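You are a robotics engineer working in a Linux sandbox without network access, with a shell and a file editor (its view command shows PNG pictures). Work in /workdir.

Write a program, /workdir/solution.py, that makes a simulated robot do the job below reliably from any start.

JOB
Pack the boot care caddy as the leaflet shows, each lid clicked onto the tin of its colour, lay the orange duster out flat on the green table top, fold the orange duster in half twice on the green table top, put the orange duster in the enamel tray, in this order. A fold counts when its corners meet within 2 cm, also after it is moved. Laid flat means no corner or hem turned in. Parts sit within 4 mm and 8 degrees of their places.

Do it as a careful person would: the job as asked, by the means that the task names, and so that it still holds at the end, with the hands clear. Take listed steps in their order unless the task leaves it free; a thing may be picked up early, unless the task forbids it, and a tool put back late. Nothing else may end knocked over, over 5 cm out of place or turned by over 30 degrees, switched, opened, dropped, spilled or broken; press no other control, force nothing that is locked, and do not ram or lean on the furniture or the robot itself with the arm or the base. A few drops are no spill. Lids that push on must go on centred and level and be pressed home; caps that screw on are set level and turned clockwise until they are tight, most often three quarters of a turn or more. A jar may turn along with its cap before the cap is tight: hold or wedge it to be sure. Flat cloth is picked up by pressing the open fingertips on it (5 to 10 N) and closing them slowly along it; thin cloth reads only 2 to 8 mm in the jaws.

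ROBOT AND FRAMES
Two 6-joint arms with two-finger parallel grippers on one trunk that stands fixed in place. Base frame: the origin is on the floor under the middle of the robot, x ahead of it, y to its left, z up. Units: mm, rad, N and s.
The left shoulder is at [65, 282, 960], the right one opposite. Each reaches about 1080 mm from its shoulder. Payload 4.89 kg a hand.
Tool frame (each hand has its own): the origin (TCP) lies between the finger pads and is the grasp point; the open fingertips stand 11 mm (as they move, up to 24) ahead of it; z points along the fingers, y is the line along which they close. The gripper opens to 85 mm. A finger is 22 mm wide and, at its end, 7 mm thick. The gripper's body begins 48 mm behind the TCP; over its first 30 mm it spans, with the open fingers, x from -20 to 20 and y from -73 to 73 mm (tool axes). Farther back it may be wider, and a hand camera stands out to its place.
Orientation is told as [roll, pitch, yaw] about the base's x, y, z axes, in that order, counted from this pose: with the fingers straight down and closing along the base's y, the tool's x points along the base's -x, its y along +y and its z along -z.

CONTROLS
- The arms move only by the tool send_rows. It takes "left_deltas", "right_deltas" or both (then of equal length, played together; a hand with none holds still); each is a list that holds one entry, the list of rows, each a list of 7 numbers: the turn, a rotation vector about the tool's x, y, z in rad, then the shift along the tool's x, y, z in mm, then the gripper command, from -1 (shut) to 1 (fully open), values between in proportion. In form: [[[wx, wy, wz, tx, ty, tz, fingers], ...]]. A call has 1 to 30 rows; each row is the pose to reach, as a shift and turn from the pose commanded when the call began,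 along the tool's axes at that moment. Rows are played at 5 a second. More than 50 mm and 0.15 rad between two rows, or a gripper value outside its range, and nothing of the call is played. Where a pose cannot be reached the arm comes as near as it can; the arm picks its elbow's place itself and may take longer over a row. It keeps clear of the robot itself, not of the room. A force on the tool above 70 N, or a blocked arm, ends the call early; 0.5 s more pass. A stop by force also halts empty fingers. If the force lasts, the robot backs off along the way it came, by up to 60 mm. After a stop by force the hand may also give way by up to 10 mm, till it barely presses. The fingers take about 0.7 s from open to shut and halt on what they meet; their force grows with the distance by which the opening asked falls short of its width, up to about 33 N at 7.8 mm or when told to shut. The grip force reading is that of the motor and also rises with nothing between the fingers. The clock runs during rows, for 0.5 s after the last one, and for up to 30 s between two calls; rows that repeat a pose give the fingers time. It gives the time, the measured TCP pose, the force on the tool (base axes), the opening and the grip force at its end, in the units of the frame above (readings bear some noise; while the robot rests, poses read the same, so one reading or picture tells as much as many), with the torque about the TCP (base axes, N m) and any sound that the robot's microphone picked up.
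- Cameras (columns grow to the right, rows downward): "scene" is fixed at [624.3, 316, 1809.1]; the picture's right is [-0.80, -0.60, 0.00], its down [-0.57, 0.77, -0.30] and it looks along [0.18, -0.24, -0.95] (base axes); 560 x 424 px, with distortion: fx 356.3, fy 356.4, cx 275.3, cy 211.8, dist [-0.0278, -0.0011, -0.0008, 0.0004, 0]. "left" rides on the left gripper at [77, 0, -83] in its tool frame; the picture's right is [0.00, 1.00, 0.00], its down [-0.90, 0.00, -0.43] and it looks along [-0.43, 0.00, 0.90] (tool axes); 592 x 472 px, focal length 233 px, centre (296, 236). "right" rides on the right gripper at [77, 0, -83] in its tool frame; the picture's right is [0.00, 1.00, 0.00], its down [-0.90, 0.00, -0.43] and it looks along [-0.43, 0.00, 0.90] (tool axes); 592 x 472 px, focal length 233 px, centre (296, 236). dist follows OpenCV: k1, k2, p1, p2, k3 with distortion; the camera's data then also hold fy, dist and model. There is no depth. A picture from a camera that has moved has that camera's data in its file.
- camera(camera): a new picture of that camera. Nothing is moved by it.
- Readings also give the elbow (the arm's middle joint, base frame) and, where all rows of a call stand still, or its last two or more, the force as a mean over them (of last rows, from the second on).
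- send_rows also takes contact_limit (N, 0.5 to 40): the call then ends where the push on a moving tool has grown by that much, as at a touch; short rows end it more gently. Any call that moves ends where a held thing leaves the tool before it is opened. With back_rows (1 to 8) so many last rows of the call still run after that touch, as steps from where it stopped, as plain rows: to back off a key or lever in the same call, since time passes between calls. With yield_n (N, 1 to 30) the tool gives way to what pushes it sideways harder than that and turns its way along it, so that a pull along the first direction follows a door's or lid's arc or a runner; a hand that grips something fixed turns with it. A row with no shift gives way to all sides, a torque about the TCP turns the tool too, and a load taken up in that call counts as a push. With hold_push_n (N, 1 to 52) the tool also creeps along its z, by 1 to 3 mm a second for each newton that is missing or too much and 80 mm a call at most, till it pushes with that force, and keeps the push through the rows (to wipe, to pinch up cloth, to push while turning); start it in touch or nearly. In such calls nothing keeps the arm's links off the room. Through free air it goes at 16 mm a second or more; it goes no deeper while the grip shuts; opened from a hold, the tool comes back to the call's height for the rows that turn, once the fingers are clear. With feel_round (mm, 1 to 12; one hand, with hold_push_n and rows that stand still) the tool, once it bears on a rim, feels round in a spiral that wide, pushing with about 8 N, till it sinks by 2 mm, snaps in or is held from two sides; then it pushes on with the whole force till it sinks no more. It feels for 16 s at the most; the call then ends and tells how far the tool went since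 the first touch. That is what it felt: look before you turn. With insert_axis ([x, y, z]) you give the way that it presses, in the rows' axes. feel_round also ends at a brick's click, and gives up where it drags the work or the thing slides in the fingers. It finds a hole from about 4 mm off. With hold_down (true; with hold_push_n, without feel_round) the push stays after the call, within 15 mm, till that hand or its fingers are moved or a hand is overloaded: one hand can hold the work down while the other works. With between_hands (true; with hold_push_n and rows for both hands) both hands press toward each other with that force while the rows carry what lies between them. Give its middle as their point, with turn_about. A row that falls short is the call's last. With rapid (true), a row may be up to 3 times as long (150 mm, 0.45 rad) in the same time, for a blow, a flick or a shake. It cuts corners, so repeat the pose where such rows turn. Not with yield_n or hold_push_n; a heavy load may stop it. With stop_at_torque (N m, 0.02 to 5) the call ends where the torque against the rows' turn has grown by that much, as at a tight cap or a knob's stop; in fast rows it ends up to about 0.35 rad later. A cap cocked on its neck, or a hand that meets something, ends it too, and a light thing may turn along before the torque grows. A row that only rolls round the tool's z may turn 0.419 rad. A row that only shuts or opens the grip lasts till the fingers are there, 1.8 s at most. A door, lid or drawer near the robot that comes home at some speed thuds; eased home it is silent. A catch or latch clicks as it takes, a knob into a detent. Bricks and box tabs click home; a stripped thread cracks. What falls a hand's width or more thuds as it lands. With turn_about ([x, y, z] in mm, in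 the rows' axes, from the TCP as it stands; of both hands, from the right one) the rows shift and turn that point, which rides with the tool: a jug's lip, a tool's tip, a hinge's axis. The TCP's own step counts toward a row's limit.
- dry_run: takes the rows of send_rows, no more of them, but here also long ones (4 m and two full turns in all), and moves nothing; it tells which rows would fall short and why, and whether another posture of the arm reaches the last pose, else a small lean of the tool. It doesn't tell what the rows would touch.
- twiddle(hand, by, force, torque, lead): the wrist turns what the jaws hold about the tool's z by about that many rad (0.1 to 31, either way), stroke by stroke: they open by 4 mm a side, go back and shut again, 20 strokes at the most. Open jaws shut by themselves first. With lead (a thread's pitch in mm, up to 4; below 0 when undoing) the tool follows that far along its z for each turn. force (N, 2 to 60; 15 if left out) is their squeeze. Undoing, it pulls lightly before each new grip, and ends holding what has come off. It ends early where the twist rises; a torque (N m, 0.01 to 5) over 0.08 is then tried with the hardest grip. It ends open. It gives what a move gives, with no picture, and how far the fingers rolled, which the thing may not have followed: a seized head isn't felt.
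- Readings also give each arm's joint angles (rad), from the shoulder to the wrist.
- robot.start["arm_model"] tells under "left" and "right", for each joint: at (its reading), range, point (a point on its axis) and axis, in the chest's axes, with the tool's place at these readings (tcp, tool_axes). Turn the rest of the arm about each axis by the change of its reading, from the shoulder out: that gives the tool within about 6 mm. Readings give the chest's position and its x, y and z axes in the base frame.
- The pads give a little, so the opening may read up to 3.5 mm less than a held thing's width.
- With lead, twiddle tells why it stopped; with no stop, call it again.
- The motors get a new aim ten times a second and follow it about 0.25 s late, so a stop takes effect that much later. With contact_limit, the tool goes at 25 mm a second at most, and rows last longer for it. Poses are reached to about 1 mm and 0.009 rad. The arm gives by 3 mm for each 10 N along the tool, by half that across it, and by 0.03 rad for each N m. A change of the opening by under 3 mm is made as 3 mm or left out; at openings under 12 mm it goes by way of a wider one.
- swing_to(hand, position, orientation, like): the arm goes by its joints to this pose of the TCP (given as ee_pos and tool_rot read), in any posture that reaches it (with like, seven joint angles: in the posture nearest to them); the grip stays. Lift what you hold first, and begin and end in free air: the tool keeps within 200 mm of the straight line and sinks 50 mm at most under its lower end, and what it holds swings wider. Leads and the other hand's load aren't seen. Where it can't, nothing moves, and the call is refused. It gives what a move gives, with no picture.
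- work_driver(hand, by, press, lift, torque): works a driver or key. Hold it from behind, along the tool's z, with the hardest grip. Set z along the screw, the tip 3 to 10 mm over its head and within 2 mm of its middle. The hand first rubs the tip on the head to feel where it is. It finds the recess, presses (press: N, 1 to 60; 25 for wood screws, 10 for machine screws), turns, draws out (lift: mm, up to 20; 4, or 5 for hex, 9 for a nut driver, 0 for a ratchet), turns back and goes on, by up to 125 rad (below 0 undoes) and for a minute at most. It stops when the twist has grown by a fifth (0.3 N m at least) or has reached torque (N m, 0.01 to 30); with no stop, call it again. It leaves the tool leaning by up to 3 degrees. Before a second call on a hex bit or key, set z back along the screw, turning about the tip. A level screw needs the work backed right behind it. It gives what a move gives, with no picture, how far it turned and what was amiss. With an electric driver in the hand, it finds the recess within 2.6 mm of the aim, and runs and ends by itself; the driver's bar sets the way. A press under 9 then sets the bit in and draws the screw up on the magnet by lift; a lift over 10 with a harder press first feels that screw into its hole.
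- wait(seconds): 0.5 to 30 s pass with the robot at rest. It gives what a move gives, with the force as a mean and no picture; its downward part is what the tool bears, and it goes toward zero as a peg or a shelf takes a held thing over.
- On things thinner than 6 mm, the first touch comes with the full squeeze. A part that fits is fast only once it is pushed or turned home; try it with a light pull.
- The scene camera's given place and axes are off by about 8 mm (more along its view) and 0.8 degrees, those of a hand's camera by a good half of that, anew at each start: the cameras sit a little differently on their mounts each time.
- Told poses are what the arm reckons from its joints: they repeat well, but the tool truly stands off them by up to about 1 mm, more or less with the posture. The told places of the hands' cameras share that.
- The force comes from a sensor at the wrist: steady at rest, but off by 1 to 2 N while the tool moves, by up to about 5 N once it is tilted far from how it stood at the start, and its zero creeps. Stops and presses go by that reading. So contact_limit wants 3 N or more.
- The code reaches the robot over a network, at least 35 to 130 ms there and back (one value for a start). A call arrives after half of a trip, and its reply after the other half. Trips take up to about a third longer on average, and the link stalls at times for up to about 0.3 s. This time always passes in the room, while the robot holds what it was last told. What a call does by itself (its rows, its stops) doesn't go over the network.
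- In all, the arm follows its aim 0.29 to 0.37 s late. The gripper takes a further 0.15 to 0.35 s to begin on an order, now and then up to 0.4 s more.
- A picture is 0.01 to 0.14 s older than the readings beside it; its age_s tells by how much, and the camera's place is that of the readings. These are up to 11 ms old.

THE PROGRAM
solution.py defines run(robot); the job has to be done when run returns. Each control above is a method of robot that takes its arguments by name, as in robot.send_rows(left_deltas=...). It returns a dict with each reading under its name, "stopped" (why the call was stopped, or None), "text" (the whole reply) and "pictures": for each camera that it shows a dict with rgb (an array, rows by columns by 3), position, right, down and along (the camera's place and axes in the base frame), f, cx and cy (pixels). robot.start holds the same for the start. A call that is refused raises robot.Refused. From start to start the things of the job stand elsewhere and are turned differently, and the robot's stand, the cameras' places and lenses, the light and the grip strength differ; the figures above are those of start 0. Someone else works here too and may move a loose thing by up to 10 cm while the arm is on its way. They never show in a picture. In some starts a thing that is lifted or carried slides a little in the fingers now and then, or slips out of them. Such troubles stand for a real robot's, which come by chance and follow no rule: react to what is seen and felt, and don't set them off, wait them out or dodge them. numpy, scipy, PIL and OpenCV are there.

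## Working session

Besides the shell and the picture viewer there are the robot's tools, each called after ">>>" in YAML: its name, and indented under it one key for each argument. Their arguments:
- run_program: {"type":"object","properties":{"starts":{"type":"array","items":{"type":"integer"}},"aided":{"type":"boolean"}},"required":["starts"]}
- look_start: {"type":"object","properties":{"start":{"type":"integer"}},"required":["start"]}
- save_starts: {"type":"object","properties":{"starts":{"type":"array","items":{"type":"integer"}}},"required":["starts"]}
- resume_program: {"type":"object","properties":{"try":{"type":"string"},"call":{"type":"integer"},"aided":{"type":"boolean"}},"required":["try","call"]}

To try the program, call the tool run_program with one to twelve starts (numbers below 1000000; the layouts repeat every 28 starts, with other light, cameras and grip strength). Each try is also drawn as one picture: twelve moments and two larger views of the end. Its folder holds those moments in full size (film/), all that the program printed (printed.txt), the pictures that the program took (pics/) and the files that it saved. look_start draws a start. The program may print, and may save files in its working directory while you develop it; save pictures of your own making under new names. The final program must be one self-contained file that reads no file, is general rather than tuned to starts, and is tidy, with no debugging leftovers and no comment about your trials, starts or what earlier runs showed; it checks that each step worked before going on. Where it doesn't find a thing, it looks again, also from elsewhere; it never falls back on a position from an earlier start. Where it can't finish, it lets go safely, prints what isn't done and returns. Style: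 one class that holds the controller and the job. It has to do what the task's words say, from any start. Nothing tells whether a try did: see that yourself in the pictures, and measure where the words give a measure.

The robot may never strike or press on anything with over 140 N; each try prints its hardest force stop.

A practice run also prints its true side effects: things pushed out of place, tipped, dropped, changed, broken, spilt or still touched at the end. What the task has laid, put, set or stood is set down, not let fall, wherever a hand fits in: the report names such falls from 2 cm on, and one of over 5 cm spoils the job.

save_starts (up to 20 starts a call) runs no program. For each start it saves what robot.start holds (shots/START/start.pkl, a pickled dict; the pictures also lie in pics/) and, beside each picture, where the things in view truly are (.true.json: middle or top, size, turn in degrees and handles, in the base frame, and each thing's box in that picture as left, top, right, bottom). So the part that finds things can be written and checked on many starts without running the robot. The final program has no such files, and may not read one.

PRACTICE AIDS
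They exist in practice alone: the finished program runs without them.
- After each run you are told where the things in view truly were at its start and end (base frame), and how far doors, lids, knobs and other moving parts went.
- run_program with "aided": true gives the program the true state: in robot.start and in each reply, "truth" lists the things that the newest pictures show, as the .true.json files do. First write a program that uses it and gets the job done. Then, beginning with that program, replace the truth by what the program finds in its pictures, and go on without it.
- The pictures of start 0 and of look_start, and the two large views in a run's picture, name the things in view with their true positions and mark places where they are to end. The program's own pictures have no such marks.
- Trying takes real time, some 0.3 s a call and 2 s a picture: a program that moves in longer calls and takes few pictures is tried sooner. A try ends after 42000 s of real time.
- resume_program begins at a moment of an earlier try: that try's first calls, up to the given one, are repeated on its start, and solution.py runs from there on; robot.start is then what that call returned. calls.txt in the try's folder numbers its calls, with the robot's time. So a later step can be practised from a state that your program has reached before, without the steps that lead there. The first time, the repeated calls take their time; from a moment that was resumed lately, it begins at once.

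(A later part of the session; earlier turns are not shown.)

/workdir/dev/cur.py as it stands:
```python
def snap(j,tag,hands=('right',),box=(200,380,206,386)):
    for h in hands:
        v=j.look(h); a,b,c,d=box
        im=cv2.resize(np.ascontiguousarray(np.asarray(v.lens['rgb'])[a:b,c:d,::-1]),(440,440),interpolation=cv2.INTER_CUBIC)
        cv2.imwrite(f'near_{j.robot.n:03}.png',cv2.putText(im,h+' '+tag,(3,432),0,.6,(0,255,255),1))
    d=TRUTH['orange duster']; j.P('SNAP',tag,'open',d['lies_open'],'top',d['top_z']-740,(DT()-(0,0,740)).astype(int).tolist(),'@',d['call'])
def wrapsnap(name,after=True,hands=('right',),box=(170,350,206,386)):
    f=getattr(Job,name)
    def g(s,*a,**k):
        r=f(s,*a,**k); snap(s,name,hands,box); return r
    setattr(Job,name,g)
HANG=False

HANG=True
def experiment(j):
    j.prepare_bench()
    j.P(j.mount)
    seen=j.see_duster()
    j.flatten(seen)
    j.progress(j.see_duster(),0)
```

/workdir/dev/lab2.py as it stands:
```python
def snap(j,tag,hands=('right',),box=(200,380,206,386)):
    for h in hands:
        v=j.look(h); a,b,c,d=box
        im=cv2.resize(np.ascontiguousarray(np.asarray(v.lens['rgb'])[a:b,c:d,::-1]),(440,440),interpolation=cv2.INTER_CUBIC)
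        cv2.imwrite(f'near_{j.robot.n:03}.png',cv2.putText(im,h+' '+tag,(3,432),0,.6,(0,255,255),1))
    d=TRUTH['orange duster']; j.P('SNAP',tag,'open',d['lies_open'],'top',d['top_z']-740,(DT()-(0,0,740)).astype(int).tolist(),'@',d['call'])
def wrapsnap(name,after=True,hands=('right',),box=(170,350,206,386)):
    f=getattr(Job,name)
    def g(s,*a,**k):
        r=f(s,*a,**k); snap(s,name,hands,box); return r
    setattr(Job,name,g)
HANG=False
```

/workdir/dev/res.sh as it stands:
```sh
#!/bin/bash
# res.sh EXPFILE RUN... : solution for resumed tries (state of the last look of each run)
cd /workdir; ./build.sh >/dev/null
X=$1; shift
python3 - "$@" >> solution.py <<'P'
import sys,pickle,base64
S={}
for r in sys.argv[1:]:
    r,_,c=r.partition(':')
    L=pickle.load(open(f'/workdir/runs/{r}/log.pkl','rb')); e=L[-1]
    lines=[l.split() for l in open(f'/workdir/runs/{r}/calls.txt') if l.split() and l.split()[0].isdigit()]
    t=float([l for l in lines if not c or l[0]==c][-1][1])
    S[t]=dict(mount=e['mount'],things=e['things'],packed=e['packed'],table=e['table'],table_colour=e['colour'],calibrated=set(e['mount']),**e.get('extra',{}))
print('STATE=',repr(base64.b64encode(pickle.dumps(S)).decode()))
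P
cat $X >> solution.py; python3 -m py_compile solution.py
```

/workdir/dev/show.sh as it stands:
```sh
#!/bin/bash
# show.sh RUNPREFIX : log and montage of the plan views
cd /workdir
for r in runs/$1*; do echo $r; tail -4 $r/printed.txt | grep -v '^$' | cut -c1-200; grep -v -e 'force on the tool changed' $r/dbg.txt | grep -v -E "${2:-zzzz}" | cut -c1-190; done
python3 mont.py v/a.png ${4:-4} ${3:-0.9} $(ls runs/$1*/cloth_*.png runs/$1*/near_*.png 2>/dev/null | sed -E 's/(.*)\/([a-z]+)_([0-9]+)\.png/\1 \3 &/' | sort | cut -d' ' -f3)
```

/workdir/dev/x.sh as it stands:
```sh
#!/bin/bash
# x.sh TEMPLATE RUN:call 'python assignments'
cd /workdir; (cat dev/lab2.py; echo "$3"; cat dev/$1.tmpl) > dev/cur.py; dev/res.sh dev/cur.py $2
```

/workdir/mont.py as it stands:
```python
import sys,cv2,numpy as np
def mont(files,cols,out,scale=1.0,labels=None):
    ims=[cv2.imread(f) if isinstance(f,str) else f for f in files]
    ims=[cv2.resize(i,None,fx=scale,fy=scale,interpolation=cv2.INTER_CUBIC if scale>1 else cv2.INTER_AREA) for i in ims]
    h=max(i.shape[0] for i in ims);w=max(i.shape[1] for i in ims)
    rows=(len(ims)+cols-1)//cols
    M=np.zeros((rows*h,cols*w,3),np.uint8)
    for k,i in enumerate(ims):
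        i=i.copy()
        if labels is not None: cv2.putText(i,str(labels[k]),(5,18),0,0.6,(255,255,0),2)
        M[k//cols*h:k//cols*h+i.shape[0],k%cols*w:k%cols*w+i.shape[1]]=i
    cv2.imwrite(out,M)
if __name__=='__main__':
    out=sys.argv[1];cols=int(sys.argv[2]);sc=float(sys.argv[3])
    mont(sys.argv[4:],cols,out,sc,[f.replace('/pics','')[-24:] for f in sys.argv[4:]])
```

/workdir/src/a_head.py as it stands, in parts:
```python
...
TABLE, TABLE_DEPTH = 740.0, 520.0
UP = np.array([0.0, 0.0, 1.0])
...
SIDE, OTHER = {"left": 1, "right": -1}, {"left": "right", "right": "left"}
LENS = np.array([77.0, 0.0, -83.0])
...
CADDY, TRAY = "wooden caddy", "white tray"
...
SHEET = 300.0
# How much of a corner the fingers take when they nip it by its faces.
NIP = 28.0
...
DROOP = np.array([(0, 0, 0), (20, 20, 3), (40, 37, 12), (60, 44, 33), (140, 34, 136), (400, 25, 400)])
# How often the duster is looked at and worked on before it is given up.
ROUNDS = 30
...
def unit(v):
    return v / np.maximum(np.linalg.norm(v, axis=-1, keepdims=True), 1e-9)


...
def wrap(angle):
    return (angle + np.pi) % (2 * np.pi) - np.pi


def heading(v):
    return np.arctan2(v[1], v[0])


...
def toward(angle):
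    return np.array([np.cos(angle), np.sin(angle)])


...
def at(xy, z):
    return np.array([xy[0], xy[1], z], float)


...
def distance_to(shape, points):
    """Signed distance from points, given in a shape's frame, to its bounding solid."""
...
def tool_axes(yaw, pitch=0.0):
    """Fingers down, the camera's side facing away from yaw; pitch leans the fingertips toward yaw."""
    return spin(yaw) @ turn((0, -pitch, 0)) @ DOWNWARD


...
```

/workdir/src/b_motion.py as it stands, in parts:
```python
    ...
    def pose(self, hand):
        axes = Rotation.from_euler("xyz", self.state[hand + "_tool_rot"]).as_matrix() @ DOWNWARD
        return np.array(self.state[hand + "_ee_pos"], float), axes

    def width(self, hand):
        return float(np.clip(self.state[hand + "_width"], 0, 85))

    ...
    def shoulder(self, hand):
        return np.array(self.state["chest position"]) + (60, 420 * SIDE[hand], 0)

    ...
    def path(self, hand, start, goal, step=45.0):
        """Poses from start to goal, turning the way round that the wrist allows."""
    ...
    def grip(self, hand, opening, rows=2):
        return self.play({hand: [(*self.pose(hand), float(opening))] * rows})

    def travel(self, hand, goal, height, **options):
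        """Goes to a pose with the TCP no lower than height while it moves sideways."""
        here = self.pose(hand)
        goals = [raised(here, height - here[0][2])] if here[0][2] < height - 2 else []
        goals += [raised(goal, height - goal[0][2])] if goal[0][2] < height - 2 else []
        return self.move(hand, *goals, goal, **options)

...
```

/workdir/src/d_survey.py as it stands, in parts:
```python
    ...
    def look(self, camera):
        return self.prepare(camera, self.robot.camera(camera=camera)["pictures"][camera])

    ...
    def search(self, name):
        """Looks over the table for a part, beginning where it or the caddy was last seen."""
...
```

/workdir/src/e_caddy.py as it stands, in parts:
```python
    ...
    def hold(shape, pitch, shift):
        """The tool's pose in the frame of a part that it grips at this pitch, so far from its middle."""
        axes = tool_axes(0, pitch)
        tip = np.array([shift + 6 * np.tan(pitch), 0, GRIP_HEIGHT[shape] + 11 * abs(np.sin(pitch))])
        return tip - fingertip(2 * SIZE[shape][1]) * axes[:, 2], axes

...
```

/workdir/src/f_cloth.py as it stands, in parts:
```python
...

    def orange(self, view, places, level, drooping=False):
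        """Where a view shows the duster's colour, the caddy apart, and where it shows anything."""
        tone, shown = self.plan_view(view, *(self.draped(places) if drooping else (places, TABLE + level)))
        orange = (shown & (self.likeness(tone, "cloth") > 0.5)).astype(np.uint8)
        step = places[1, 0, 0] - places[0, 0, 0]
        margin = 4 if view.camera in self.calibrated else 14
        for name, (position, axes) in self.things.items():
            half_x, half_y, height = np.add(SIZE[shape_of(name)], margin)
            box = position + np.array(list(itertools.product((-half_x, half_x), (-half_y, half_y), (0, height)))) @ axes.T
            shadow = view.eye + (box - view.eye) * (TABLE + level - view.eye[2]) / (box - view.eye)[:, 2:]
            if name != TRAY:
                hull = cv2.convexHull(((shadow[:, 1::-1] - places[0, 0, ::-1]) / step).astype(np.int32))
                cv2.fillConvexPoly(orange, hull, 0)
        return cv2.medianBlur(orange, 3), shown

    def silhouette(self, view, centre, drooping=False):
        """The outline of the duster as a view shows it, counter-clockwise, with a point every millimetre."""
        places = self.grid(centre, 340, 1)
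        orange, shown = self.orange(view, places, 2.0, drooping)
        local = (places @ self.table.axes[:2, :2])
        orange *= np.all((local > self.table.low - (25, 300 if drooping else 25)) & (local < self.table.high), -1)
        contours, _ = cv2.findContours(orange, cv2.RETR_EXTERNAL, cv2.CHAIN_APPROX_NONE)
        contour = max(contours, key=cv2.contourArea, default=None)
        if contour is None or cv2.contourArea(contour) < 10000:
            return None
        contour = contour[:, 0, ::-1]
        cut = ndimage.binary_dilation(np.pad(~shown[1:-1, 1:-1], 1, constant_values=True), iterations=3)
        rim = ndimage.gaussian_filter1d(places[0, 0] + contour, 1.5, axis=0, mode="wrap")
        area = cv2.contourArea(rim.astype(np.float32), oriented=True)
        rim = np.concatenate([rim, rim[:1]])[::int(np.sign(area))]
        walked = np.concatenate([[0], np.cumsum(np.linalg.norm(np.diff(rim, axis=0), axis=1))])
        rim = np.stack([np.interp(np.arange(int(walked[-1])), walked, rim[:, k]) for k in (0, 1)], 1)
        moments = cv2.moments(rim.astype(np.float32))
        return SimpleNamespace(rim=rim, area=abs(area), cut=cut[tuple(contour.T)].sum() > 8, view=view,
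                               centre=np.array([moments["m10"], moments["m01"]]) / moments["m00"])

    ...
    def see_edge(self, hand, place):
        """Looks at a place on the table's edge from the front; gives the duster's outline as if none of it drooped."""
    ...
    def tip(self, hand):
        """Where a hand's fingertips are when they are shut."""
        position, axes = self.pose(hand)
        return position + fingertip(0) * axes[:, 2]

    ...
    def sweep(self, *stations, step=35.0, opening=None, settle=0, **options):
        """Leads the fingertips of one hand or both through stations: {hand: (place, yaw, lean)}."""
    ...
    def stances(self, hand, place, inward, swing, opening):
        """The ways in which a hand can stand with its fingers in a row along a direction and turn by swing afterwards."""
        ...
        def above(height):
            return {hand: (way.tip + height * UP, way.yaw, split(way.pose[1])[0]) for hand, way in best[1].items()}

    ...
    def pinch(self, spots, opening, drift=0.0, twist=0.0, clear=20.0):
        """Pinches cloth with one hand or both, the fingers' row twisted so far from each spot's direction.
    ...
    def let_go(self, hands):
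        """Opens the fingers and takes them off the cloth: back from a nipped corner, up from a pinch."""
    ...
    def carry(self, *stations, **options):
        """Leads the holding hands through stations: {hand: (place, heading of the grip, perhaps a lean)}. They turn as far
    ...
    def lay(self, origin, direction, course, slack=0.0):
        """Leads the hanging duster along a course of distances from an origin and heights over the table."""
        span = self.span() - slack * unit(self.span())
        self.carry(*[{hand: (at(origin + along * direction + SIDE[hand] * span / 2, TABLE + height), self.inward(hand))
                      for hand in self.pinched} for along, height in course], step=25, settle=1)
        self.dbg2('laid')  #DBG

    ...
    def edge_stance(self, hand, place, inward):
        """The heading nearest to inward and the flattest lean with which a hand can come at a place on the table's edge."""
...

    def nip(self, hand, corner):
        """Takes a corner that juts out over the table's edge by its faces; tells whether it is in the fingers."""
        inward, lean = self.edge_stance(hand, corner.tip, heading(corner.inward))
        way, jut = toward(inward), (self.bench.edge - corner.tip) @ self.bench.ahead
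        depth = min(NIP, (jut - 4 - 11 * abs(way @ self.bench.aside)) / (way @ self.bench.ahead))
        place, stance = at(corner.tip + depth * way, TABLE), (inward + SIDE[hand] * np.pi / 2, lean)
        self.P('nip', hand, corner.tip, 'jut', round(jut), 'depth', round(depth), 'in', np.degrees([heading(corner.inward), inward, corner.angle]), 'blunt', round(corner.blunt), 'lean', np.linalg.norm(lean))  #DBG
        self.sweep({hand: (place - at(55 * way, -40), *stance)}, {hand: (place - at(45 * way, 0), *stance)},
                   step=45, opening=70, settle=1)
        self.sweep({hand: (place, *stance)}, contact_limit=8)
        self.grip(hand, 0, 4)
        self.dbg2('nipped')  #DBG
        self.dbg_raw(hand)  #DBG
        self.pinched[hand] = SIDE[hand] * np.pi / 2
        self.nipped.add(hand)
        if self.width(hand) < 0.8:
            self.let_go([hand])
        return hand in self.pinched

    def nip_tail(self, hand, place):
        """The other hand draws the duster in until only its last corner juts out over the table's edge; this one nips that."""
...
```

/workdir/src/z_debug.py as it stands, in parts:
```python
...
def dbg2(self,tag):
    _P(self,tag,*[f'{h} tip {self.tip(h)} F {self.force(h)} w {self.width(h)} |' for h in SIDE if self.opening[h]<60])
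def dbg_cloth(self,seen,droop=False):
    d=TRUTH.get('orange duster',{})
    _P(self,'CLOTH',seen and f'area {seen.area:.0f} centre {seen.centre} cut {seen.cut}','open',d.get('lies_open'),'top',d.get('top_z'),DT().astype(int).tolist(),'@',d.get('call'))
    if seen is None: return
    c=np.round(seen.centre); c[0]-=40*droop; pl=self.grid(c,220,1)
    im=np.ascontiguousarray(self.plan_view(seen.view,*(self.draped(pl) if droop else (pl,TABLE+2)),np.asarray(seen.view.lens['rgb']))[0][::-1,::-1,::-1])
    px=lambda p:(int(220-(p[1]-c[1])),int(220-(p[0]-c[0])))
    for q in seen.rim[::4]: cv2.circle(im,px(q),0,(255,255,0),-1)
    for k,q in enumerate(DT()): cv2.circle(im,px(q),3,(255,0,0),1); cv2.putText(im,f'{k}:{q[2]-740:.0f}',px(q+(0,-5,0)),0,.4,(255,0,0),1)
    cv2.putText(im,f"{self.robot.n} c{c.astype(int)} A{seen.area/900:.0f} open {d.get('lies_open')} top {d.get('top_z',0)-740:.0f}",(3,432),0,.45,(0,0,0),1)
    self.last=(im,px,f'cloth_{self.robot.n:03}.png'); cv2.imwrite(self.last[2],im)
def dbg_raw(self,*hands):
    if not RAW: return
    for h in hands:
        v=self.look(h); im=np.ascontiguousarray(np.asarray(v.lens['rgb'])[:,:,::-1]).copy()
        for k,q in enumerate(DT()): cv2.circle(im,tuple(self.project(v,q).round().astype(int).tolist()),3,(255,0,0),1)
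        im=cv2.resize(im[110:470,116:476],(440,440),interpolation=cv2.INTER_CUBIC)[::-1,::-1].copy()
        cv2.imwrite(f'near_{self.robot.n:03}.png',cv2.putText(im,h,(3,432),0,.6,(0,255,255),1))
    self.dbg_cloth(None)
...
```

View /workdir/v/a.png

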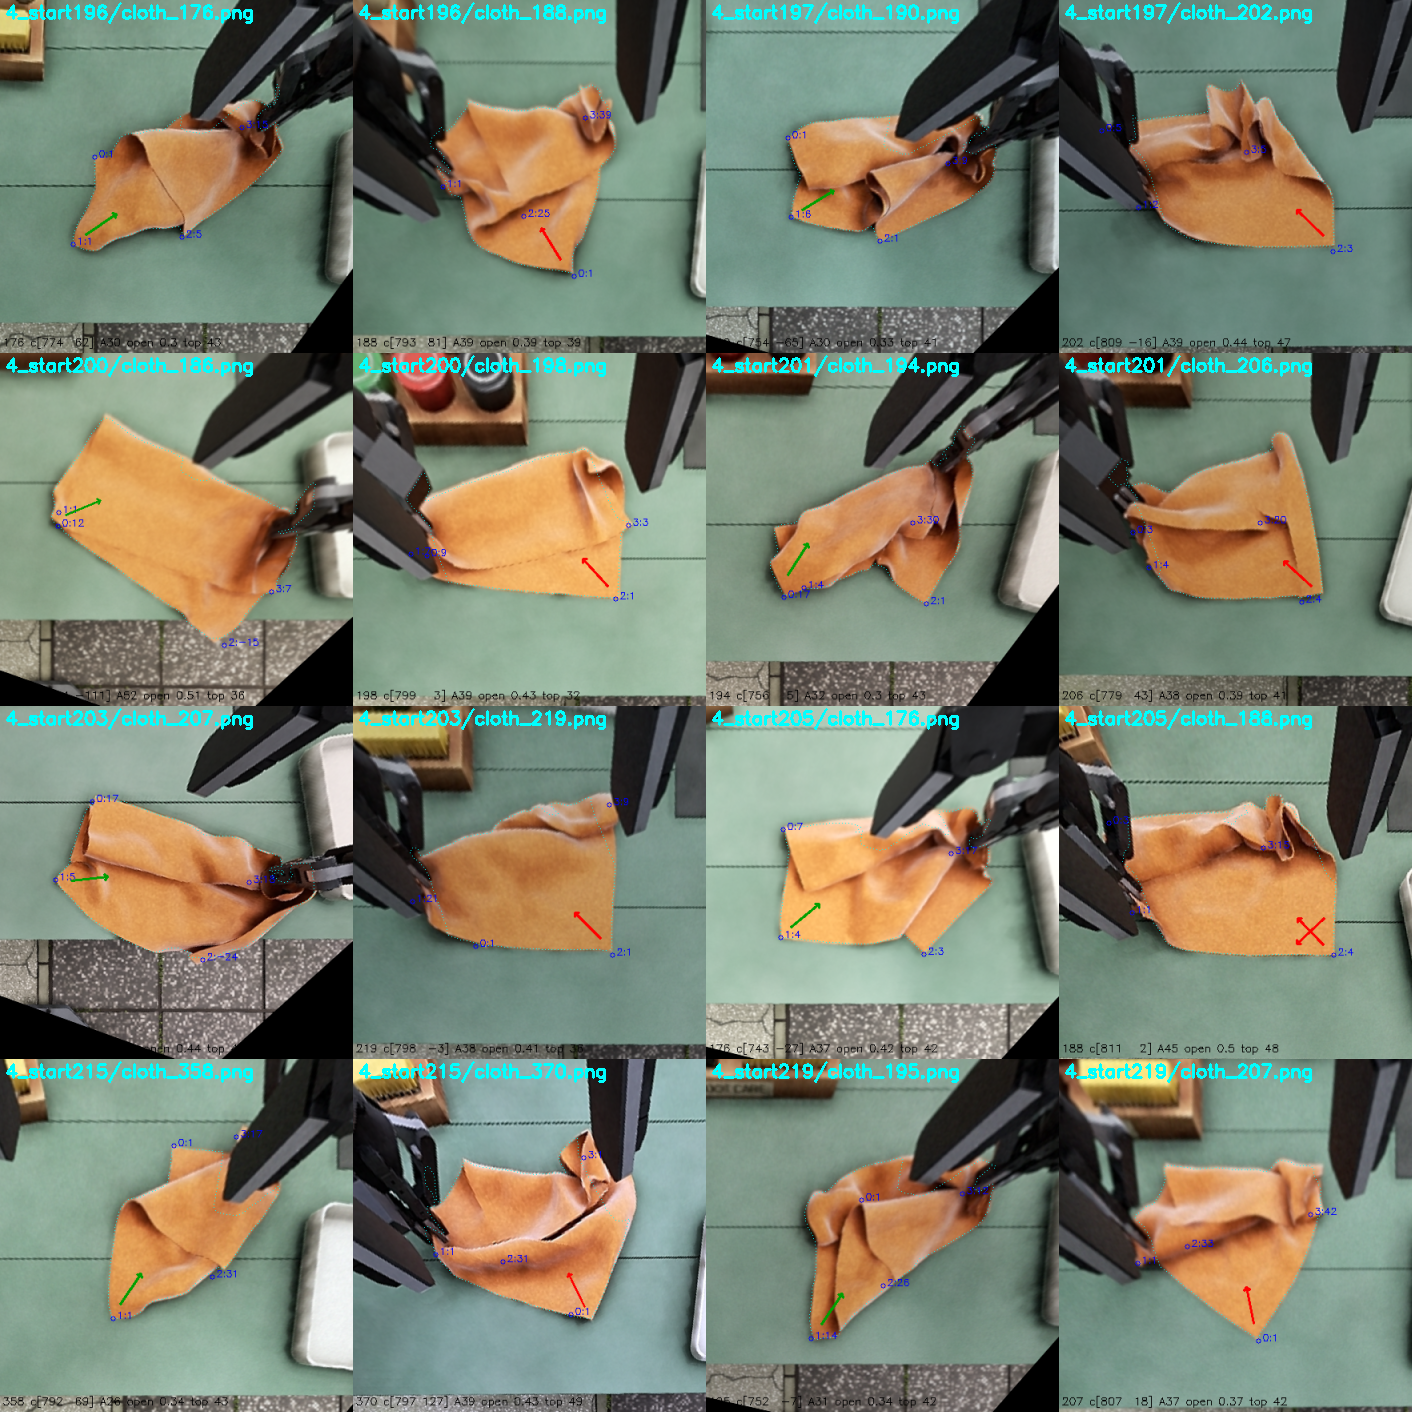

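```bash
cd /workdir && cat > dev/ed.py <<'E'
class Ed:
    def __init__(s,name): s.p=f'/workdir/src/{name}.py'; s.s=open(s.p).read()
    def swap(s,name,new):
        """replace method `name` (up to the next method / decorator / section)"""
        import re
        i=s.s.index('    def '+name+'(')
        m=re.compile(r'\n(    def |    @|    # -----)').search(s.s,i+10)
        k=m.start()+1 if m else len(s.s)
        s.s=s.s[:i]+(new.strip('\n')+'\n\n' if new.strip() else '')+s.s[k:]; return s
    def rep(s,a,b):
        assert a in s.s,a
        s.s=s.s.replace(a,b); return s
    def save(s): open(s.p,'w').write(s.s)
E
python3 - <<'E'
import sys; sys.path.insert(0,'/workdir/dev')
from ed import Ed
e=Ed('f_cloth')
e.swap('handholds','''
    def handholds(self, hand, seen, attempt):
        """Places to pinch the duster, with the direction of the fingers' row: a third of the way along
        a hem where a corner lies open, else at the tips of the heap."""
        tray, axes = self.things[TRAY]
        corners = sorted(self.corners(seen.rim), key=lambda corner: np.linalg.norm(corner.tip - self.bench.edge))
        holds = []
        for corner, way in itertools.product(corners, (1, -1)) if attempt % 3 else ():
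            hem = seen.rim[(corner.index + way * np.arange(120)) % len(seen.rim)] - corner.tip
            inward = way * toward(heading(hem[-1]) + np.pi / 2)
            if abs(corner.angle - np.pi / 2) < 0.25 and abs(hem @ inward).max() < 7:
                holds.append((corner.tip + 95 * unit(hem[-1]) + 22 * inward, unit(hem[-1]), 0.0))
        holds += [(corner.tip + 42 * corner.inward, corner.inward, 0.5) for corner in corners
                  if distance_to("tray", (at(corner.tip, TABLE + 9) - tray) @ axes) > 20]
        holds.append((seen.centre, self.bench.aside, 0.0))
        return [hold for hold in holds
                if self.stances(hand, *hold[:2], 0.0, 46) and (hold[0] - self.bench.edge) @ self.bench.ahead > 30]
''')
e.rep("holds = self.handholds(hand, seen)","holds = self.handholds(hand, seen, attempt)")
e.rep("place, along = holds[attempt % len(holds)]","place, along, drift = holds[attempt // 2 % len(holds)]")
e.rep("self.pinch({hand: (place, along, 0.0)}, 44, clear=45)","self.pinch({hand: (place, along, 0.0)}, 46, drift, clear=45)")
e.rep("(40, 70), (170, 30)])","(30, 70), (130, 35)])")
e.save()
E
dev/x.sh x22 008_start115:156 ''
```

```text
(no output)
```

>>> resume_program:
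  try: "008_start115"
  call: 156
  aided: true

```text
start 115: the program ran to its end; ended at 344 s after 38 calls; force stops 0; side effects: bc cloth is still touched; picture: runs/051_start115/film.png
truly, at the start (base frame, mm): boot care caddy middle [936.0, 190.0, 753.0], turned 76.0 degrees; black polish tin middle [743.0, 296.0, 757.0], turned -90.0 degrees; red polish tin middle [744.0, 192.0, 757.0], turned -102.0 degrees; green polish tin middle [711.0, 374.0, 757.0], turned -86.0 degrees; black shoe brush middle [812.0, 224.0, 757.0], turned -83.0 degrees; yellow shoe brush middle [817.0, 342.0, 757.0], turned -87.0 degrees; leather oil bottle middle [828.0, -19.0, 777.0], turned 43.0 degrees; black tin lid middle [785.0, 71.0, 746.0], turned -173.0 degrees; red tin lid middle [631.0, 355.0, 746.0], turned 164.0 degrees; green tin lid middle [669.0, 270.0, 746.0], turned 100.0 degrees; orange duster middle [950.0, -360.0, 761.0], its own corners [[1054.0, -294.0, 753.0], [1027.0, -343.0, 751.0], [846.0, -359.0, 741.0], [910.0, -263.0, 745.0]], 28% lying open; green table top top [850.0, -260.0, 740.0], turned -90.0 degrees; tray top [717.0, -239.0, 744.0], turned -96.0 degrees; enamel tray middle [717.0, -239.0, 752.0], turned -96.0 degrees; roller wing nut middle [790.0, -725.0, 883.0], turned -90.0 degrees; end collar middle [790.0, -725.0, 866.0], turned -90.0 degrees
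truly, at the end (base frame, mm): boot care caddy middle [982.0, 196.0, 753.0], turned 90.0 degrees; black polish tin middle [961.0, 104.0, 769.0], turned -85.0 degrees; red polish tin middle [959.0, 173.0, 769.0], turned -84.0 degrees; green polish tin middle [960.0, 240.0, 769.0], turned -92.0 degrees; black shoe brush middle [1016.0, 136.0, 769.0], turned 90.0 degrees; yellow shoe brush middle [1017.0, 259.0, 769.0], turned -90.0 degrees; leather oil bottle middle [960.0, 300.0, 789.0], turned 133.0 degrees; black tin lid middle [961.0, 104.0, 783.0], turned -155.0 degrees; red tin lid middle [959.0, 173.0, 783.0], turned -166.0 degrees; green tin lid middle [960.0, 240.0, 783.0], turned 142.0 degrees; orange duster middle [733.0, 100.0, 753.0], its own corners [[646.0, 68.0, 741.0], [582.0, 12.0, 736.0], [683.0, 94.0, 758.0], [833.0, 152.0, 766.0]], 30% lying open; green table top top [850.0, -260.0, 740.0], turned -90.0 degrees; tray top [717.0, -239.0, 744.0], turned -96.0 degrees; enamel tray middle [717.0, -239.0, 752.0], turned -96.0 degrees; leaflet middle [1167.0, 188.0, 873.0], turned -88.0 degrees
solution.py:1832: RuntimeWarning: invalid value encountered in arccos
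  return f"err {c-t['centre']} yaw {y:.1f} tilt {np.degrees(np.arccos(pose[1][2,2])):.1f}/{t['tilt']} @{t['call']}"
Traceback (most recent call last):
  File "solution.py", line 1910, in run
    experiment(j)
    ~~~~~~~~~~^^^
  File "solution.py", line 1933, in experiment
    j.flatten(seen)
    ~~~~~~~~~^^^^^^
  File "solution.py", line 1635, in flatten
    self.spread(self.take_hem(seen, next(self.lifts)))
                ~~~~~~~~~~~~~^^^^^^^^^^^^^^^^^^^^^^^^
  File "solution.py", line 1571, in take_hem
    self.nip_tail(second, place)
    ~~~~~~~~~~~~~^^^^^^^^^^^^^^^
  File "solution.py", line 1561, in nip_tail
    raise RuntimeError("the duster's corner was not caught")
RuntimeError: the duster's corner was not caught
```

```bash
cd /workdir && dev/show.sh 051 'TRAY|stance|pressed|caddy|bench' 0.8 4 | tail -n +2
```

```text
  File "solution.py", line 1561, in nip_tail
    raise RuntimeError("the duster's corner was not caught")
RuntimeError: the duster's corner was not caught
 14 t=293 r=79 pushed
 21 t=304 r=103 {'left': array([-2.8, -2.6,  0.2, -0. , -0. , -0. ]), 'right': array([-0.3, -1. ,  1.6,  0. ,  0. ,  0. ])}
 24 t=311 r=115 CLOTH area 26478 centre [ 941.5 -357.3] cut False open 0.28 top 806.0 [[1054, -294, 753], [1027, -343, 751], [846, -359, 741], [910, -263, 745]] @ 24
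 29 t=322 r=176 pinched right tip [ 904.6 -321.7  744.3] F [1.1 4.3 5. ] w 5.9 |
 33 t=337 r=300 laid right tip [715.4  59.7 774.4] F [-0.3  0.5  0.2] w 3.2 |
 35 t=339 r=324 CLOTH area 28306 centre [597.4  60. ] cut False open 0.2 top 801.0 [[598, 74, 680], [545, 20, 611], [566, 66, 732], [714, 78, 766]] @ 35
 35 t=339 r=324 tail [399.2 -16.7] 193
 38 t=344 r=362 CLOTH area 25384 centre [708.   95.6] cut True open 0.3 top 801.0 [[646, 68, 741], [582, 12, 736], [683, 94, 758], [833, 152, 766]] @ 38
 38 t=344 r=362 tail [576.2  12.2] 16
```

View /workdir/v/a.png

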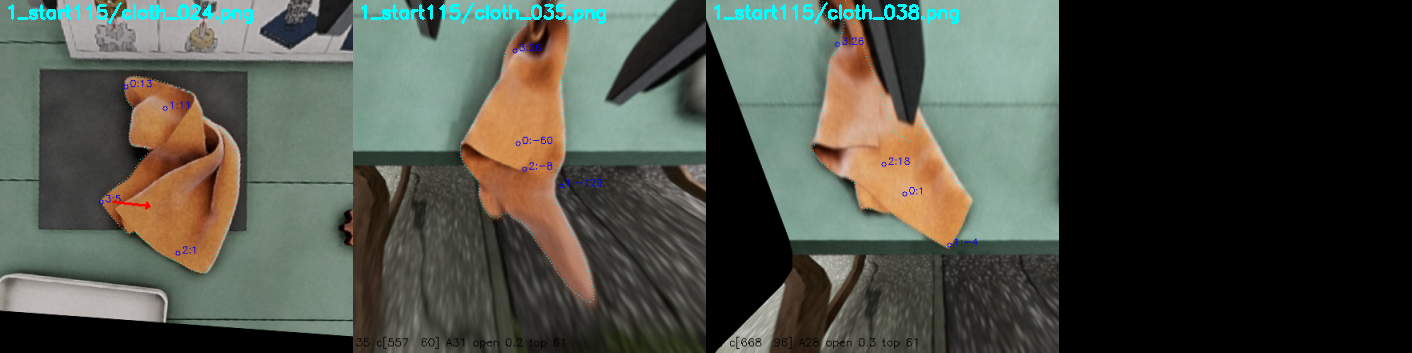

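```bash
cd /workdir && python3 - <<'E'
import sys; sys.path.insert(0,'/workdir/dev')
from ed import Ed
e=Ed('f_cloth')
e.swap('nip_tail','''
    def nip_tail(self, hand, place, lane):
        """The other hand draws the duster along a lane until only its last corner juts out over the table's edge;
        this one nips that corner."""
        holder, ahead = OTHER[hand], self.bench.ahead
        for _ in range(8):
            rim = self.see_edge(hand, place).rim
            corner = self.corner(rim, np.argmin(rim @ ahead))
            jut = (self.bench.edge - corner.tip) @ ahead
            place = corner.tip + jut * ahead
            self.P('tail', corner.tip, round(jut))  #DBG
            if jut < 24:
                break
            if jut > 50:
                pull = np.interp(jut, (50, 70, 200), (11, 28, 95))
                self.carry({holder: (self.tip(holder) + at(lane * pull, 0), self.inward(holder))}, step=18, settle=1)
            elif self.nip(hand, corner):
                return self.carry({hand: (self.tip(hand) + 40 * UP, self.inward(hand))}, step=20)
        raise RuntimeError("the duster's corner was not caught")
''')
e.rep('''        place = edge + 60 * side * aside
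        self.lay(place, toward(heading(ahead) - 0.35 * side), [''','''        place, lane = edge + 60 * side * aside, toward(heading(ahead) - 0.35 * side)
        self.lay(place, lane, [''')
e.rep("self.nip_tail(second, place)","self.nip_tail(second, place, lane)")
e.rep("self.nip_tail(first, place + 30 * SIDE[first] * aside)","self.nip_tail(first, place + 30 * SIDE[first] * aside, toward(heading(ahead) + 0.4 * SIDE[second]))")
e.save()
Ed('a_head').rep("(60, 44, 33), (140, 34, 136), (400, 25, 400)","(60, 44, 33), (140, 42, 136), (400, 40, 400)").save()
Ed('z_debug').rep("np.arccos(pose[1][2,2])","np.arccos(min(pose[1][2,2],1))").save()
E
dev/x.sh x22 008_start115:156 ''
```

```text
(no output)
```

>>> resume_program:
  try: "008_start115"
  call: 156
  aided: true

```text
start 115: the program ran to its end; ended at 464 s after 93 calls; force stops 0; side effects: bc cloth is still touched; picture: runs/052_start115/film.png
truly, at the start (base frame, mm): boot care caddy middle [936.0, 190.0, 753.0], turned 76.0 degrees; black polish tin middle [743.0, 296.0, 757.0], turned -90.0 degrees; red polish tin middle [744.0, 192.0, 757.0], turned -102.0 degrees; green polish tin middle [711.0, 374.0, 757.0], turned -86.0 degrees; black shoe brush middle [812.0, 224.0, 757.0], turned -83.0 degrees; yellow shoe brush middle [817.0, 342.0, 757.0], turned -87.0 degrees; leather oil bottle middle [828.0, -19.0, 777.0], turned 43.0 degrees; black tin lid middle [785.0, 71.0, 746.0], turned -173.0 degrees; red tin lid middle [631.0, 355.0, 746.0], turned 164.0 degrees; green tin lid middle [669.0, 270.0, 746.0], turned 100.0 degrees; orange duster middle [950.0, -360.0, 761.0], its own corners [[1054.0, -294.0, 753.0], [1027.0, -343.0, 751.0], [846.0, -359.0, 741.0],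 [910.0, -263.0, 745.0]], 28% lying open; green table top top [850.0, -260.0, 740.0], turned -90.0 degrees; tray top [717.0, -239.0, 744.0], turned -96.0 degrees; enamel tray middle [717.0, -239.0, 752.0], turned -96.0 degrees; roller wing nut middle [790.0, -725.0, 883.0], turned -90.0 degrees; end collar middle [790.0, -725.0, 866.0], turned -90.0 degrees
truly, at the end (base frame, mm): boot care caddy middle [983.0, 196.0, 753.0], turned 90.0 degrees; black polish tin middle [961.0, 104.0, 769.0], turned -85.0 degrees; red polish tin middle [960.0, 172.0, 769.0], turned -84.0 degrees; green polish tin middle [960.0, 239.0, 769.0], turned -92.0 degrees; black shoe brush middle [1017.0, 135.0, 769.0], turned 90.0 degrees; yellow shoe brush middle [1017.0, 259.0, 769.0], turned -90.0 degrees; leather oil bottle middle [961.0, 299.0, 789.0], turned 133.0 degrees; black tin lid middle [961.0, 104.0, 783.0], turned -155.0 degrees; red tin lid middle [960.0, 172.0, 783.0], turned -166.0 degrees; green tin lid middle [960.0, 239.0, 783.0], turned 142.0 degrees; orange duster middle [694.0, 42.0, 748.0], its own corners [[592.0, 28.0, 741.0], [579.0, 42.0, 684.0], [646.0, 58.0, 745.0], [791.0, 46.0, 764.0]], 30% lying open; green table top top [850.0, -260.0, 740.0], turned -90.0 degrees; tray top [717.0, -239.0, 744.0], turned -96.0 degrees; enamel tray middle [717.0, -239.0, 752.0], turned -96.0 degrees; leaflet middle [1167.0, 188.0, 873.0], turned -88.0 degrees
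Traceback (most recent call last):
  File "solution.py", line 1910, in run
    experiment(j)
    ~~~~~~~~~~^^^
  File "solution.py", line 1933, in experiment
    j.flatten(seen)
    ~~~~~~~~~^^^^^^
  File "solution.py", line 1635, in flatten
    self.spread(self.take_hem(seen, next(self.lifts)))
                ~~~~~~~~~~~~~^^^^^^^^^^^^^^^^^^^^^^^^
  File "solution.py", line 1571, in take_hem
    self.nip_tail(second, place, lane)
    ~~~~~~~~~~~~~^^^^^^^^^^^^^^^^^^^^^
  File "solution.py", line 1561, in nip_tail
    raise RuntimeError("the duster's corner was not caught")
RuntimeError: the duster's corner was not caught
```

```bash
cd /workdir && dev/show.sh 052 'TRAY|stance|pressed|caddy|bench|array\(\[-2.8|pushed' 0.8 4 | tail -n +2
```

```text
  File "solution.py", line 1561, in nip_tail
    raise RuntimeError("the duster's corner was not caught")
RuntimeError: the duster's corner was not caught
 24 t=311 r=111 CLOTH area 26539 centre [ 941.3 -357.6] cut False open 0.28 top 806.0 [[1054, -294, 753], [1027, -343, 751], [846, -359, 741], [910, -263, 745]] @ 24
 29 t=322 r=171 pinched right tip [ 904.7 -321.9  744.5] F [1.2 3.3 5.1] w 3.6 |
 33 t=337 r=304 laid right tip [712.3  57.4 773.7] F [0.1 0.9 0.2] w 3.6 |
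 35 t=340 r=332 CLOTH area 28093 centre [616.  64.] cut False open 0.21 top 802.0 [[596, 33, 667], [557, 50, 604], [564, 63, 737], [711, 75, 764]] @ 35
 35 t=340 r=332 tail [455.2  40. ] 137
 38 t=344 r=368 CLOTH area 31462 centre [668.5  50.6] cut True open 0.28 top 801.0 [[581, 31, 726], [570, 53, 665], [624, 62, 746], [770, 54, 764]] @ 38
 38 t=344 r=368 tail [528.2  53.3] 64
 41 t=347 r=397 CLOTH area 32874 centre [689.3  42.7] cut True open 0.3 top 802.0 [[592, 28, 741], [579, 43, 684], [646, 58, 745], [791, 46, 764]] @ 41
 41 t=347 r=397 tail [547.4  49.5] 45
 41 t=347 r=397 nip left [547.4  49.5] jut 45 depth 28 in [-12.7 -11.5 123.2] blunt 2 lean 1.3
 44 t=357 r=492 nipped left tip [575.1  44.  740.3] F [ 0.4 -1.  -3.1] w 0.0 | right tip [792.   28.2 774. ] F [ 0.   0.4 -0.1] w 3.6 |
 45 t=357 r=495 CLOTH None open 0.3 top 802.0 [[592, 28, 741], [579, 42, 684], [646, 58, 745], [791, 46, 764]] @ 45
 50 t=367 r=592 CLOTH area 32792 centre [689.2  42.8] cut True open 0.3 top 802.0 [[592, 28, 741], [579, 42, 684], [646, 58, 745], [792, 46, 764]] @ 50
 50 t=367 r=592 tail [547.1  48. ] 45
 50 t=367 r=592 nip left [547.1  48. ] jut 45 depth 28 in [-11.6 -11.5 124.1] blunt 1 lean 1.3
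 53 t=377 r=682 nipped left tip [574.6  42.7 740.6] F [ 0.2 -1.2 -3. ] w 0.0 | right tip [792.   28.2 774. ] F [ 0.   0.8 -0.1] w 3.6 |
 54 t=377 r=684 CLOTH None open 0.3 top 802.0 [[592, 28, 741], [579, 42, 684], [646, 58, 745], [791, 46, 764]] @ 54
 59 t=387 r=782 CLOTH area 32806 centre [689.1  42.6] cut True open 0.3 top 802.0 [[592, 28, 741], [579, 42, 684], [646, 58, 745], [791, 46, 764]] @ 59
 59 t=387 r=782 tail [547.4  47.4] 45
 59 t=387 r=782 nip left [547.4  47.4] jut 45 depth 28 in [-11.4 -11.5 125.5] blunt 1 lean 1.3
 62 t=397 r=875 nipped left tip [574.4  41.9 740.2] F [ 0.3 -1.5 -2.8] w 0.0 | right tip [792.   28.2 774. ] F [ 0.2  1.1 -0.2] w 3.6 |
 63 t=397 r=877 CLOTH None open 0.3 top 802.0 [[592, 28, 741], [579, 42, 684], [646, 58, 745], [791, 46, 764]] @ 63
 68 t=407 r=968 CLOTH area 32707 centre [688.5  43. ] cut True open 0.3 top 802.0 [[592, 28, 741], [579, 42, 684], [646, 58, 745], [791, 46, 764]] @ 68
 68 t=407 r=968 tail [546.9  47.6] 45
 68 t=407 r=968 nip left [546.9  47.6] jut 45 depth 28 in [-11.2 -11.5 124.3] blunt 1 lean 1.3
 71 t=418 r=1072 nipped left tip [574.8  41.5 739.9] F [ 0.8 -0.8 -2.8] w 0.0 | right tip [792.   28.2 774. ] F [-0.2  0.9 -0.1] w 3.6 |
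 72 t=418 r=1074 CLOTH None open 0.3 top 802.0 [[592, 28, 741], [579, 42, 684], [646, 58, 745], [791, 46, 764]] @ 72
 77 t=428 r=1168 CLOTH area 33024 centre [690.1  42.8] cut True open 0.3 top 802.0 [[592, 28, 741], [579, 42, 684], [646, 58, 745], [791, 46, 764]] @ 77
 77 t=428 r=1168 tail [546.7  47.7] 45
 77 t=428 r=1168 nip left [546.7  47.7] jut 45 depth 28 in [-11.7 -11.5 123.1] blunt 2 lean 1.3
 80 t=438 r=1262 nipped left tip [574.9  41.6 739.9] F [ 0.3 -1.5 -2.9] w 0.0 | right tip [792.   28.2 774. ] F [ 0.   0.5 -0.2] w 3.6 |
 81 t=438 r=1263 CLOTH None open 0.3 top 802.0 [[592, 28, 741], [579, 42, 684], [646, 58, 745], [791, 46, 764]] @ 81
 86 t=448 r=1367 CLOTH area 32935 centre [689.8  42.5] cut True open 0.3 top 802.0 [[592, 28, 741], [579, 42, 684], [646, 58, 745], [791, 46, 764]] @ 86
 86 t=448 r=1367 tail [547.2  47.8] 45
 86 t=448 r=1367 nip left [547.2  47.8] jut 45 depth 28 in [-12.  -11.5 124.3] blunt 1 lean 1.3
 89 t=458 r=1473 nipped left tip [575.1  42.9 740.1] F [ 0.2 -1.6 -3.1] w 0.0 | right tip [792.   28.2 774. ] F [ 0.   0.9 -0.1] w 3.6 |
 90 t=458 r=1475 CLOTH None open 0.3 top 802.0 [[592, 28, 741], [579, 42, 684], [646, 58, 745], [791, 46, 764]] @ 90
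```

View /workdir/v/a.png

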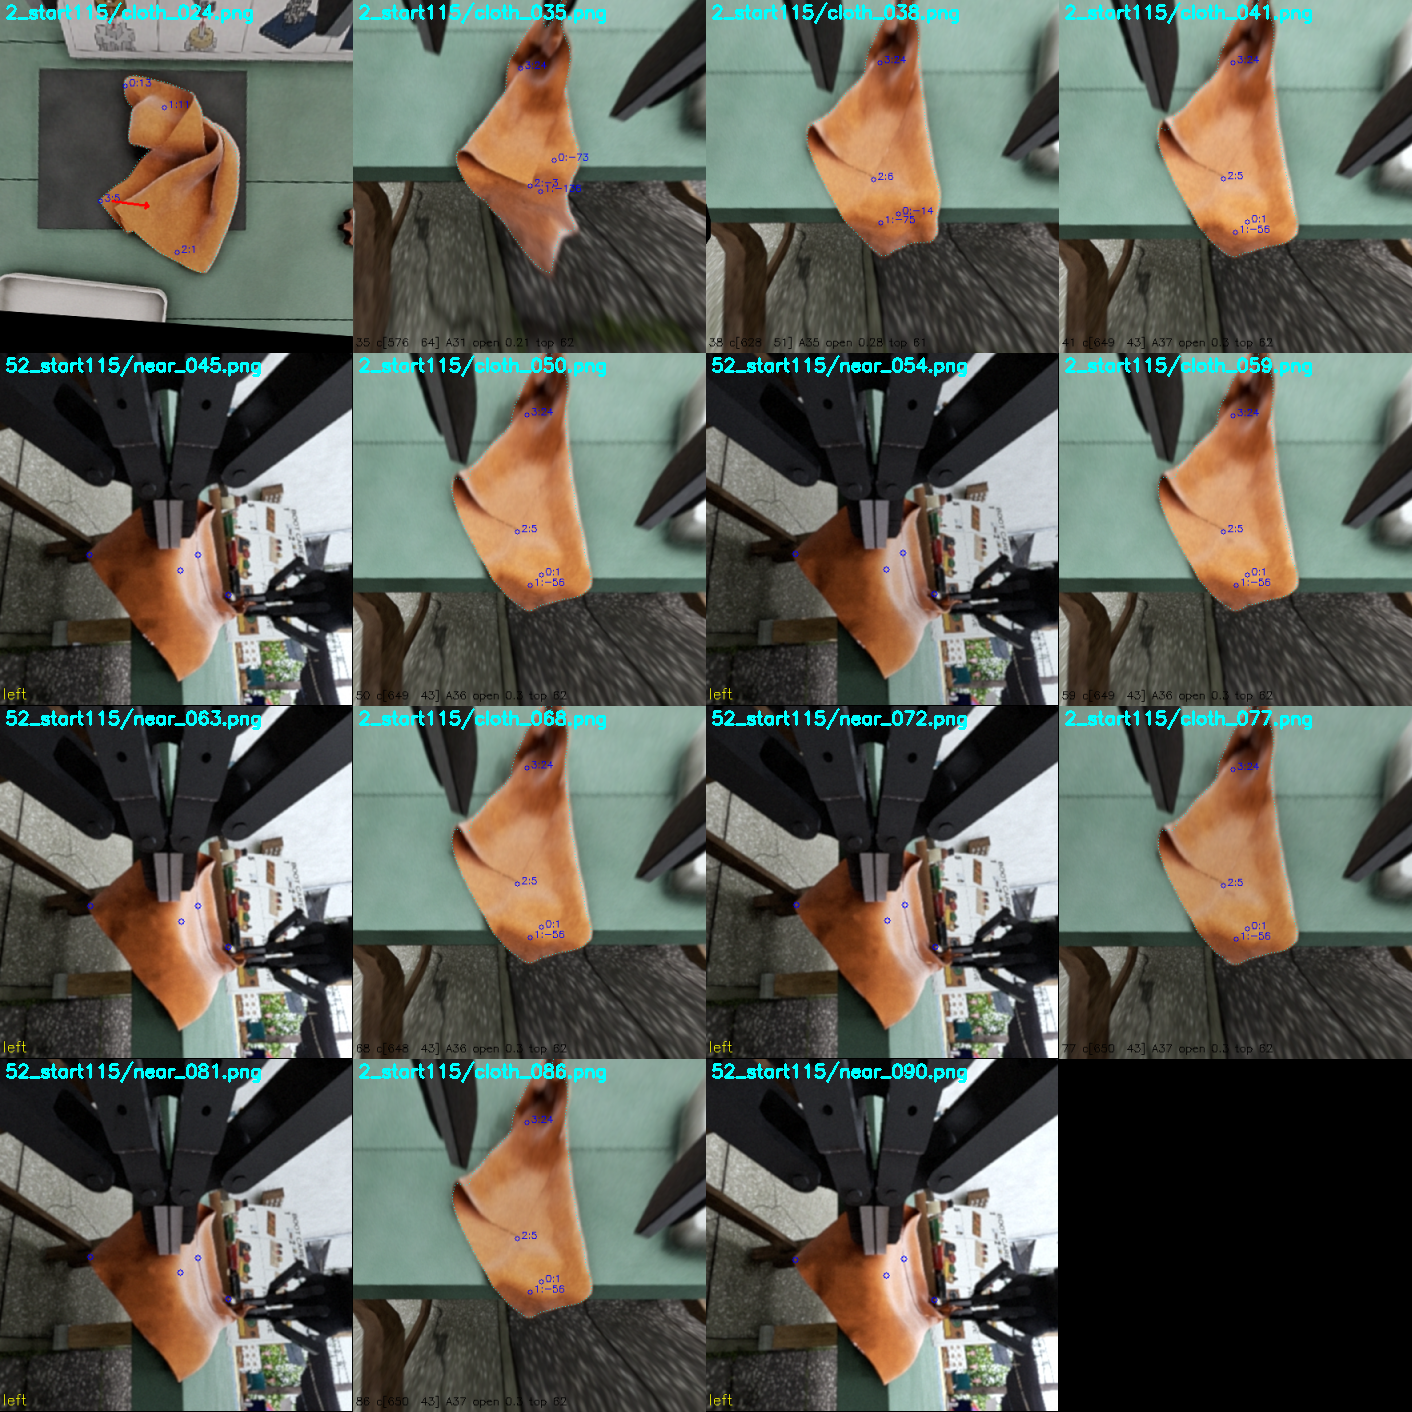

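```bash
cd /workdir && python3 - <<'E'
import sys; sys.path.insert(0,'/workdir/dev')
from ed import Ed
e=Ed('f_cloth')
e.swap('draped','''
    def draped(self, places, slope):
        """Where the points of a cloth spread out at these places are, once it slopes down past the table's edge."""
        beyond = np.maximum((self.bench.edge - places) @ self.bench.ahead, 0)
        return places + (beyond * (1 - np.cos(slope)))[..., None] * self.bench.ahead, TABLE + 2 - beyond * np.sin(slope)
''')
e.rep("def orange(self, view, places, level, drooping=False)","def orange(self, view, places, level, slope=None)")
e.rep("*(self.draped(places) if drooping else (places, TABLE + level))","*((places, TABLE + level) if slope is None else self.draped(places, slope))")
e.rep("def silhouette(self, view, centre, drooping=False)","def silhouette(self, view, centre, slope=None)")
e.rep("2.0, drooping)","2.0, slope)").rep("(25, 300 if drooping else 25)","(25, 25 if slope is None else 300)")
e.swap('see_edge','''
    def see_tail(self, hand, place, order=1):
        """Looks at a place on the table's edge from the front and from above. Gives the corner of the duster that
        reaches farthest past the edge there, as if it were level, with how far it juts and at what slope."""
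        edge, ahead = self.bench.edge, self.bench.ahead
        yaw = heading(ahead) + np.clip(wrap(heading(place - self.shoulder(hand)[:2]) - heading(ahead)), -0.35, 0.35)
        views, lines = [], []
        for pitch, slope in ((0.8, 1.2), (0.0, 0.4))[::order]:
            axes = tool_axes(yaw, pitch)
            self.travel(hand, (at(place, TABLE) - axes @ (230 * np.array([-0.36, 0, 0.93]) + LENS), axes), TABLE + 80,
                        opening=85, settle=2)
            views.append(self.look(hand))
            tip = at(*self.draped(self.tail_in(views[-1], place, slope).tip, slope))
            eye, tip = (np.array([(edge - point[:2]) @ ahead, TABLE + 2 - point[2]]) for point in (views[-1].eye, tip))
            normal = toward(heading(tip - eye) + np.pi / 2)
            lines.append([*normal, normal @ eye])
        out, down = np.linalg.solve(np.array(lines)[:, :2], np.array(lines)[:, 2])
        slope = np.arctan2(max(down, 0), max(out, 1))
        tail = self.tail_in(views[::order][int(slope < 0.9)], place, slope)
        self.dbg_cloth(self.silhouette(views[::order][int(slope < 0.9)], place, slope), slope)  #DBG
        tail.jut, tail.slope = (edge - tail.tip) @ ahead, slope
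        self.P('tail', tail.tip, 'out', round(out), 'down', round(down), 'jut', round(tail.jut))  #DBG
        return tail

    def tail_in(self, view, place, slope):
        seen = self.silhouette(view, place, slope)
        if seen is None:
            raise RuntimeError("the duster is not to be seen at the table's edge")
        return self.corner(seen.rim, np.argmin(seen.rim @ self.bench.ahead))
''')
e.rep("cv2.contourArea(contour) < 10000","cv2.contourArea(contour) < (10000 if slope is None else 3000)")
e.swap('nip','''
    def nip(self, hand, corner):
        """Takes a corner that juts out over the table's edge by its faces; tells whether it is in the fingers."""
        inward, lean = self.edge_stance(hand, corner.tip, heading(corner.inward))
        way = toward(inward)
        depth = (corner.jut - 4 - 11 * abs(way @ self.bench.aside)) / (way @ self.bench.ahead)
        place, stance = at(corner.tip + depth * way, TABLE), (inward + SIDE[hand] * np.pi / 2, lean)
        self.P('nip', hand, corner.tip, 'depth', round(depth), 'in', np.degrees([heading(corner.inward), inward, corner.angle]), 'blunt', round(corner.blunt), 'lean', np.linalg.norm(lean))  #DBG
        self.sweep({hand: (place - at(55 * way, -40), *stance)}, {hand: (place - at(45 * way, 0), *stance)},
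                   step=45, opening=80, settle=1)
        self.sweep({hand: (place, *stance)}, contact_limit=8)
        self.grip(hand, 0, 4)
        self.dbg2('nipped')  #DBG
        self.dbg_raw(hand)  #DBG
        self.pinched[hand] = SIDE[hand] * np.pi / 2
        self.nipped.add(hand)
        if self.width(hand) < 0.8:
            self.let_go([hand])
        return hand in self.pinched
''')
e.swap('nip_tail','''
    def nip_tail(self, hand, place, lane):
        """The other hand draws the duster along a lane until only its last corner juts out over the table's edge;
        this one nips that corner."""
        holder, misses = OTHER[hand], 0
        for attempt in range(8):
            tail = self.see_tail(hand, place, 1 - 2 * (attempt % 2))
            place = tail.tip + tail.jut * self.bench.ahead
            if tail.jut < 20 or misses > 1:
                break
            if tail.jut < 42 - 8 * misses and tail.jut * np.sin(tail.slope) < 26:
                if self.nip(hand, tail):
                    return self.carry({hand: (self.tip(hand) + 40 * UP, self.inward(hand))}, step=20)
                misses += 1
            else:
                pull = max(0.9 * (tail.jut - 32), 5)
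                self.carry({holder: (self.tip(holder) + at(lane * pull, 0), self.inward(holder))}, step=18, settle=1)
        raise RuntimeError("the duster's corner was not caught")
''')
e.save()
e=Ed('a_head'); i=e.s.index('# How much of a corner'); k=e.s.index('# How often'); e.s=e.s[:i]+e.s[k:]; e.save()
Ed('z_debug').rep("droop=False","droop=None").rep("40*droop","40*(droop is not None)").rep("self.draped(pl) if droop else","self.draped(pl,droop) if droop is not None else").save()
E
dev/x.sh x22 008_start115:156 ''
```

```text
(no output)
```

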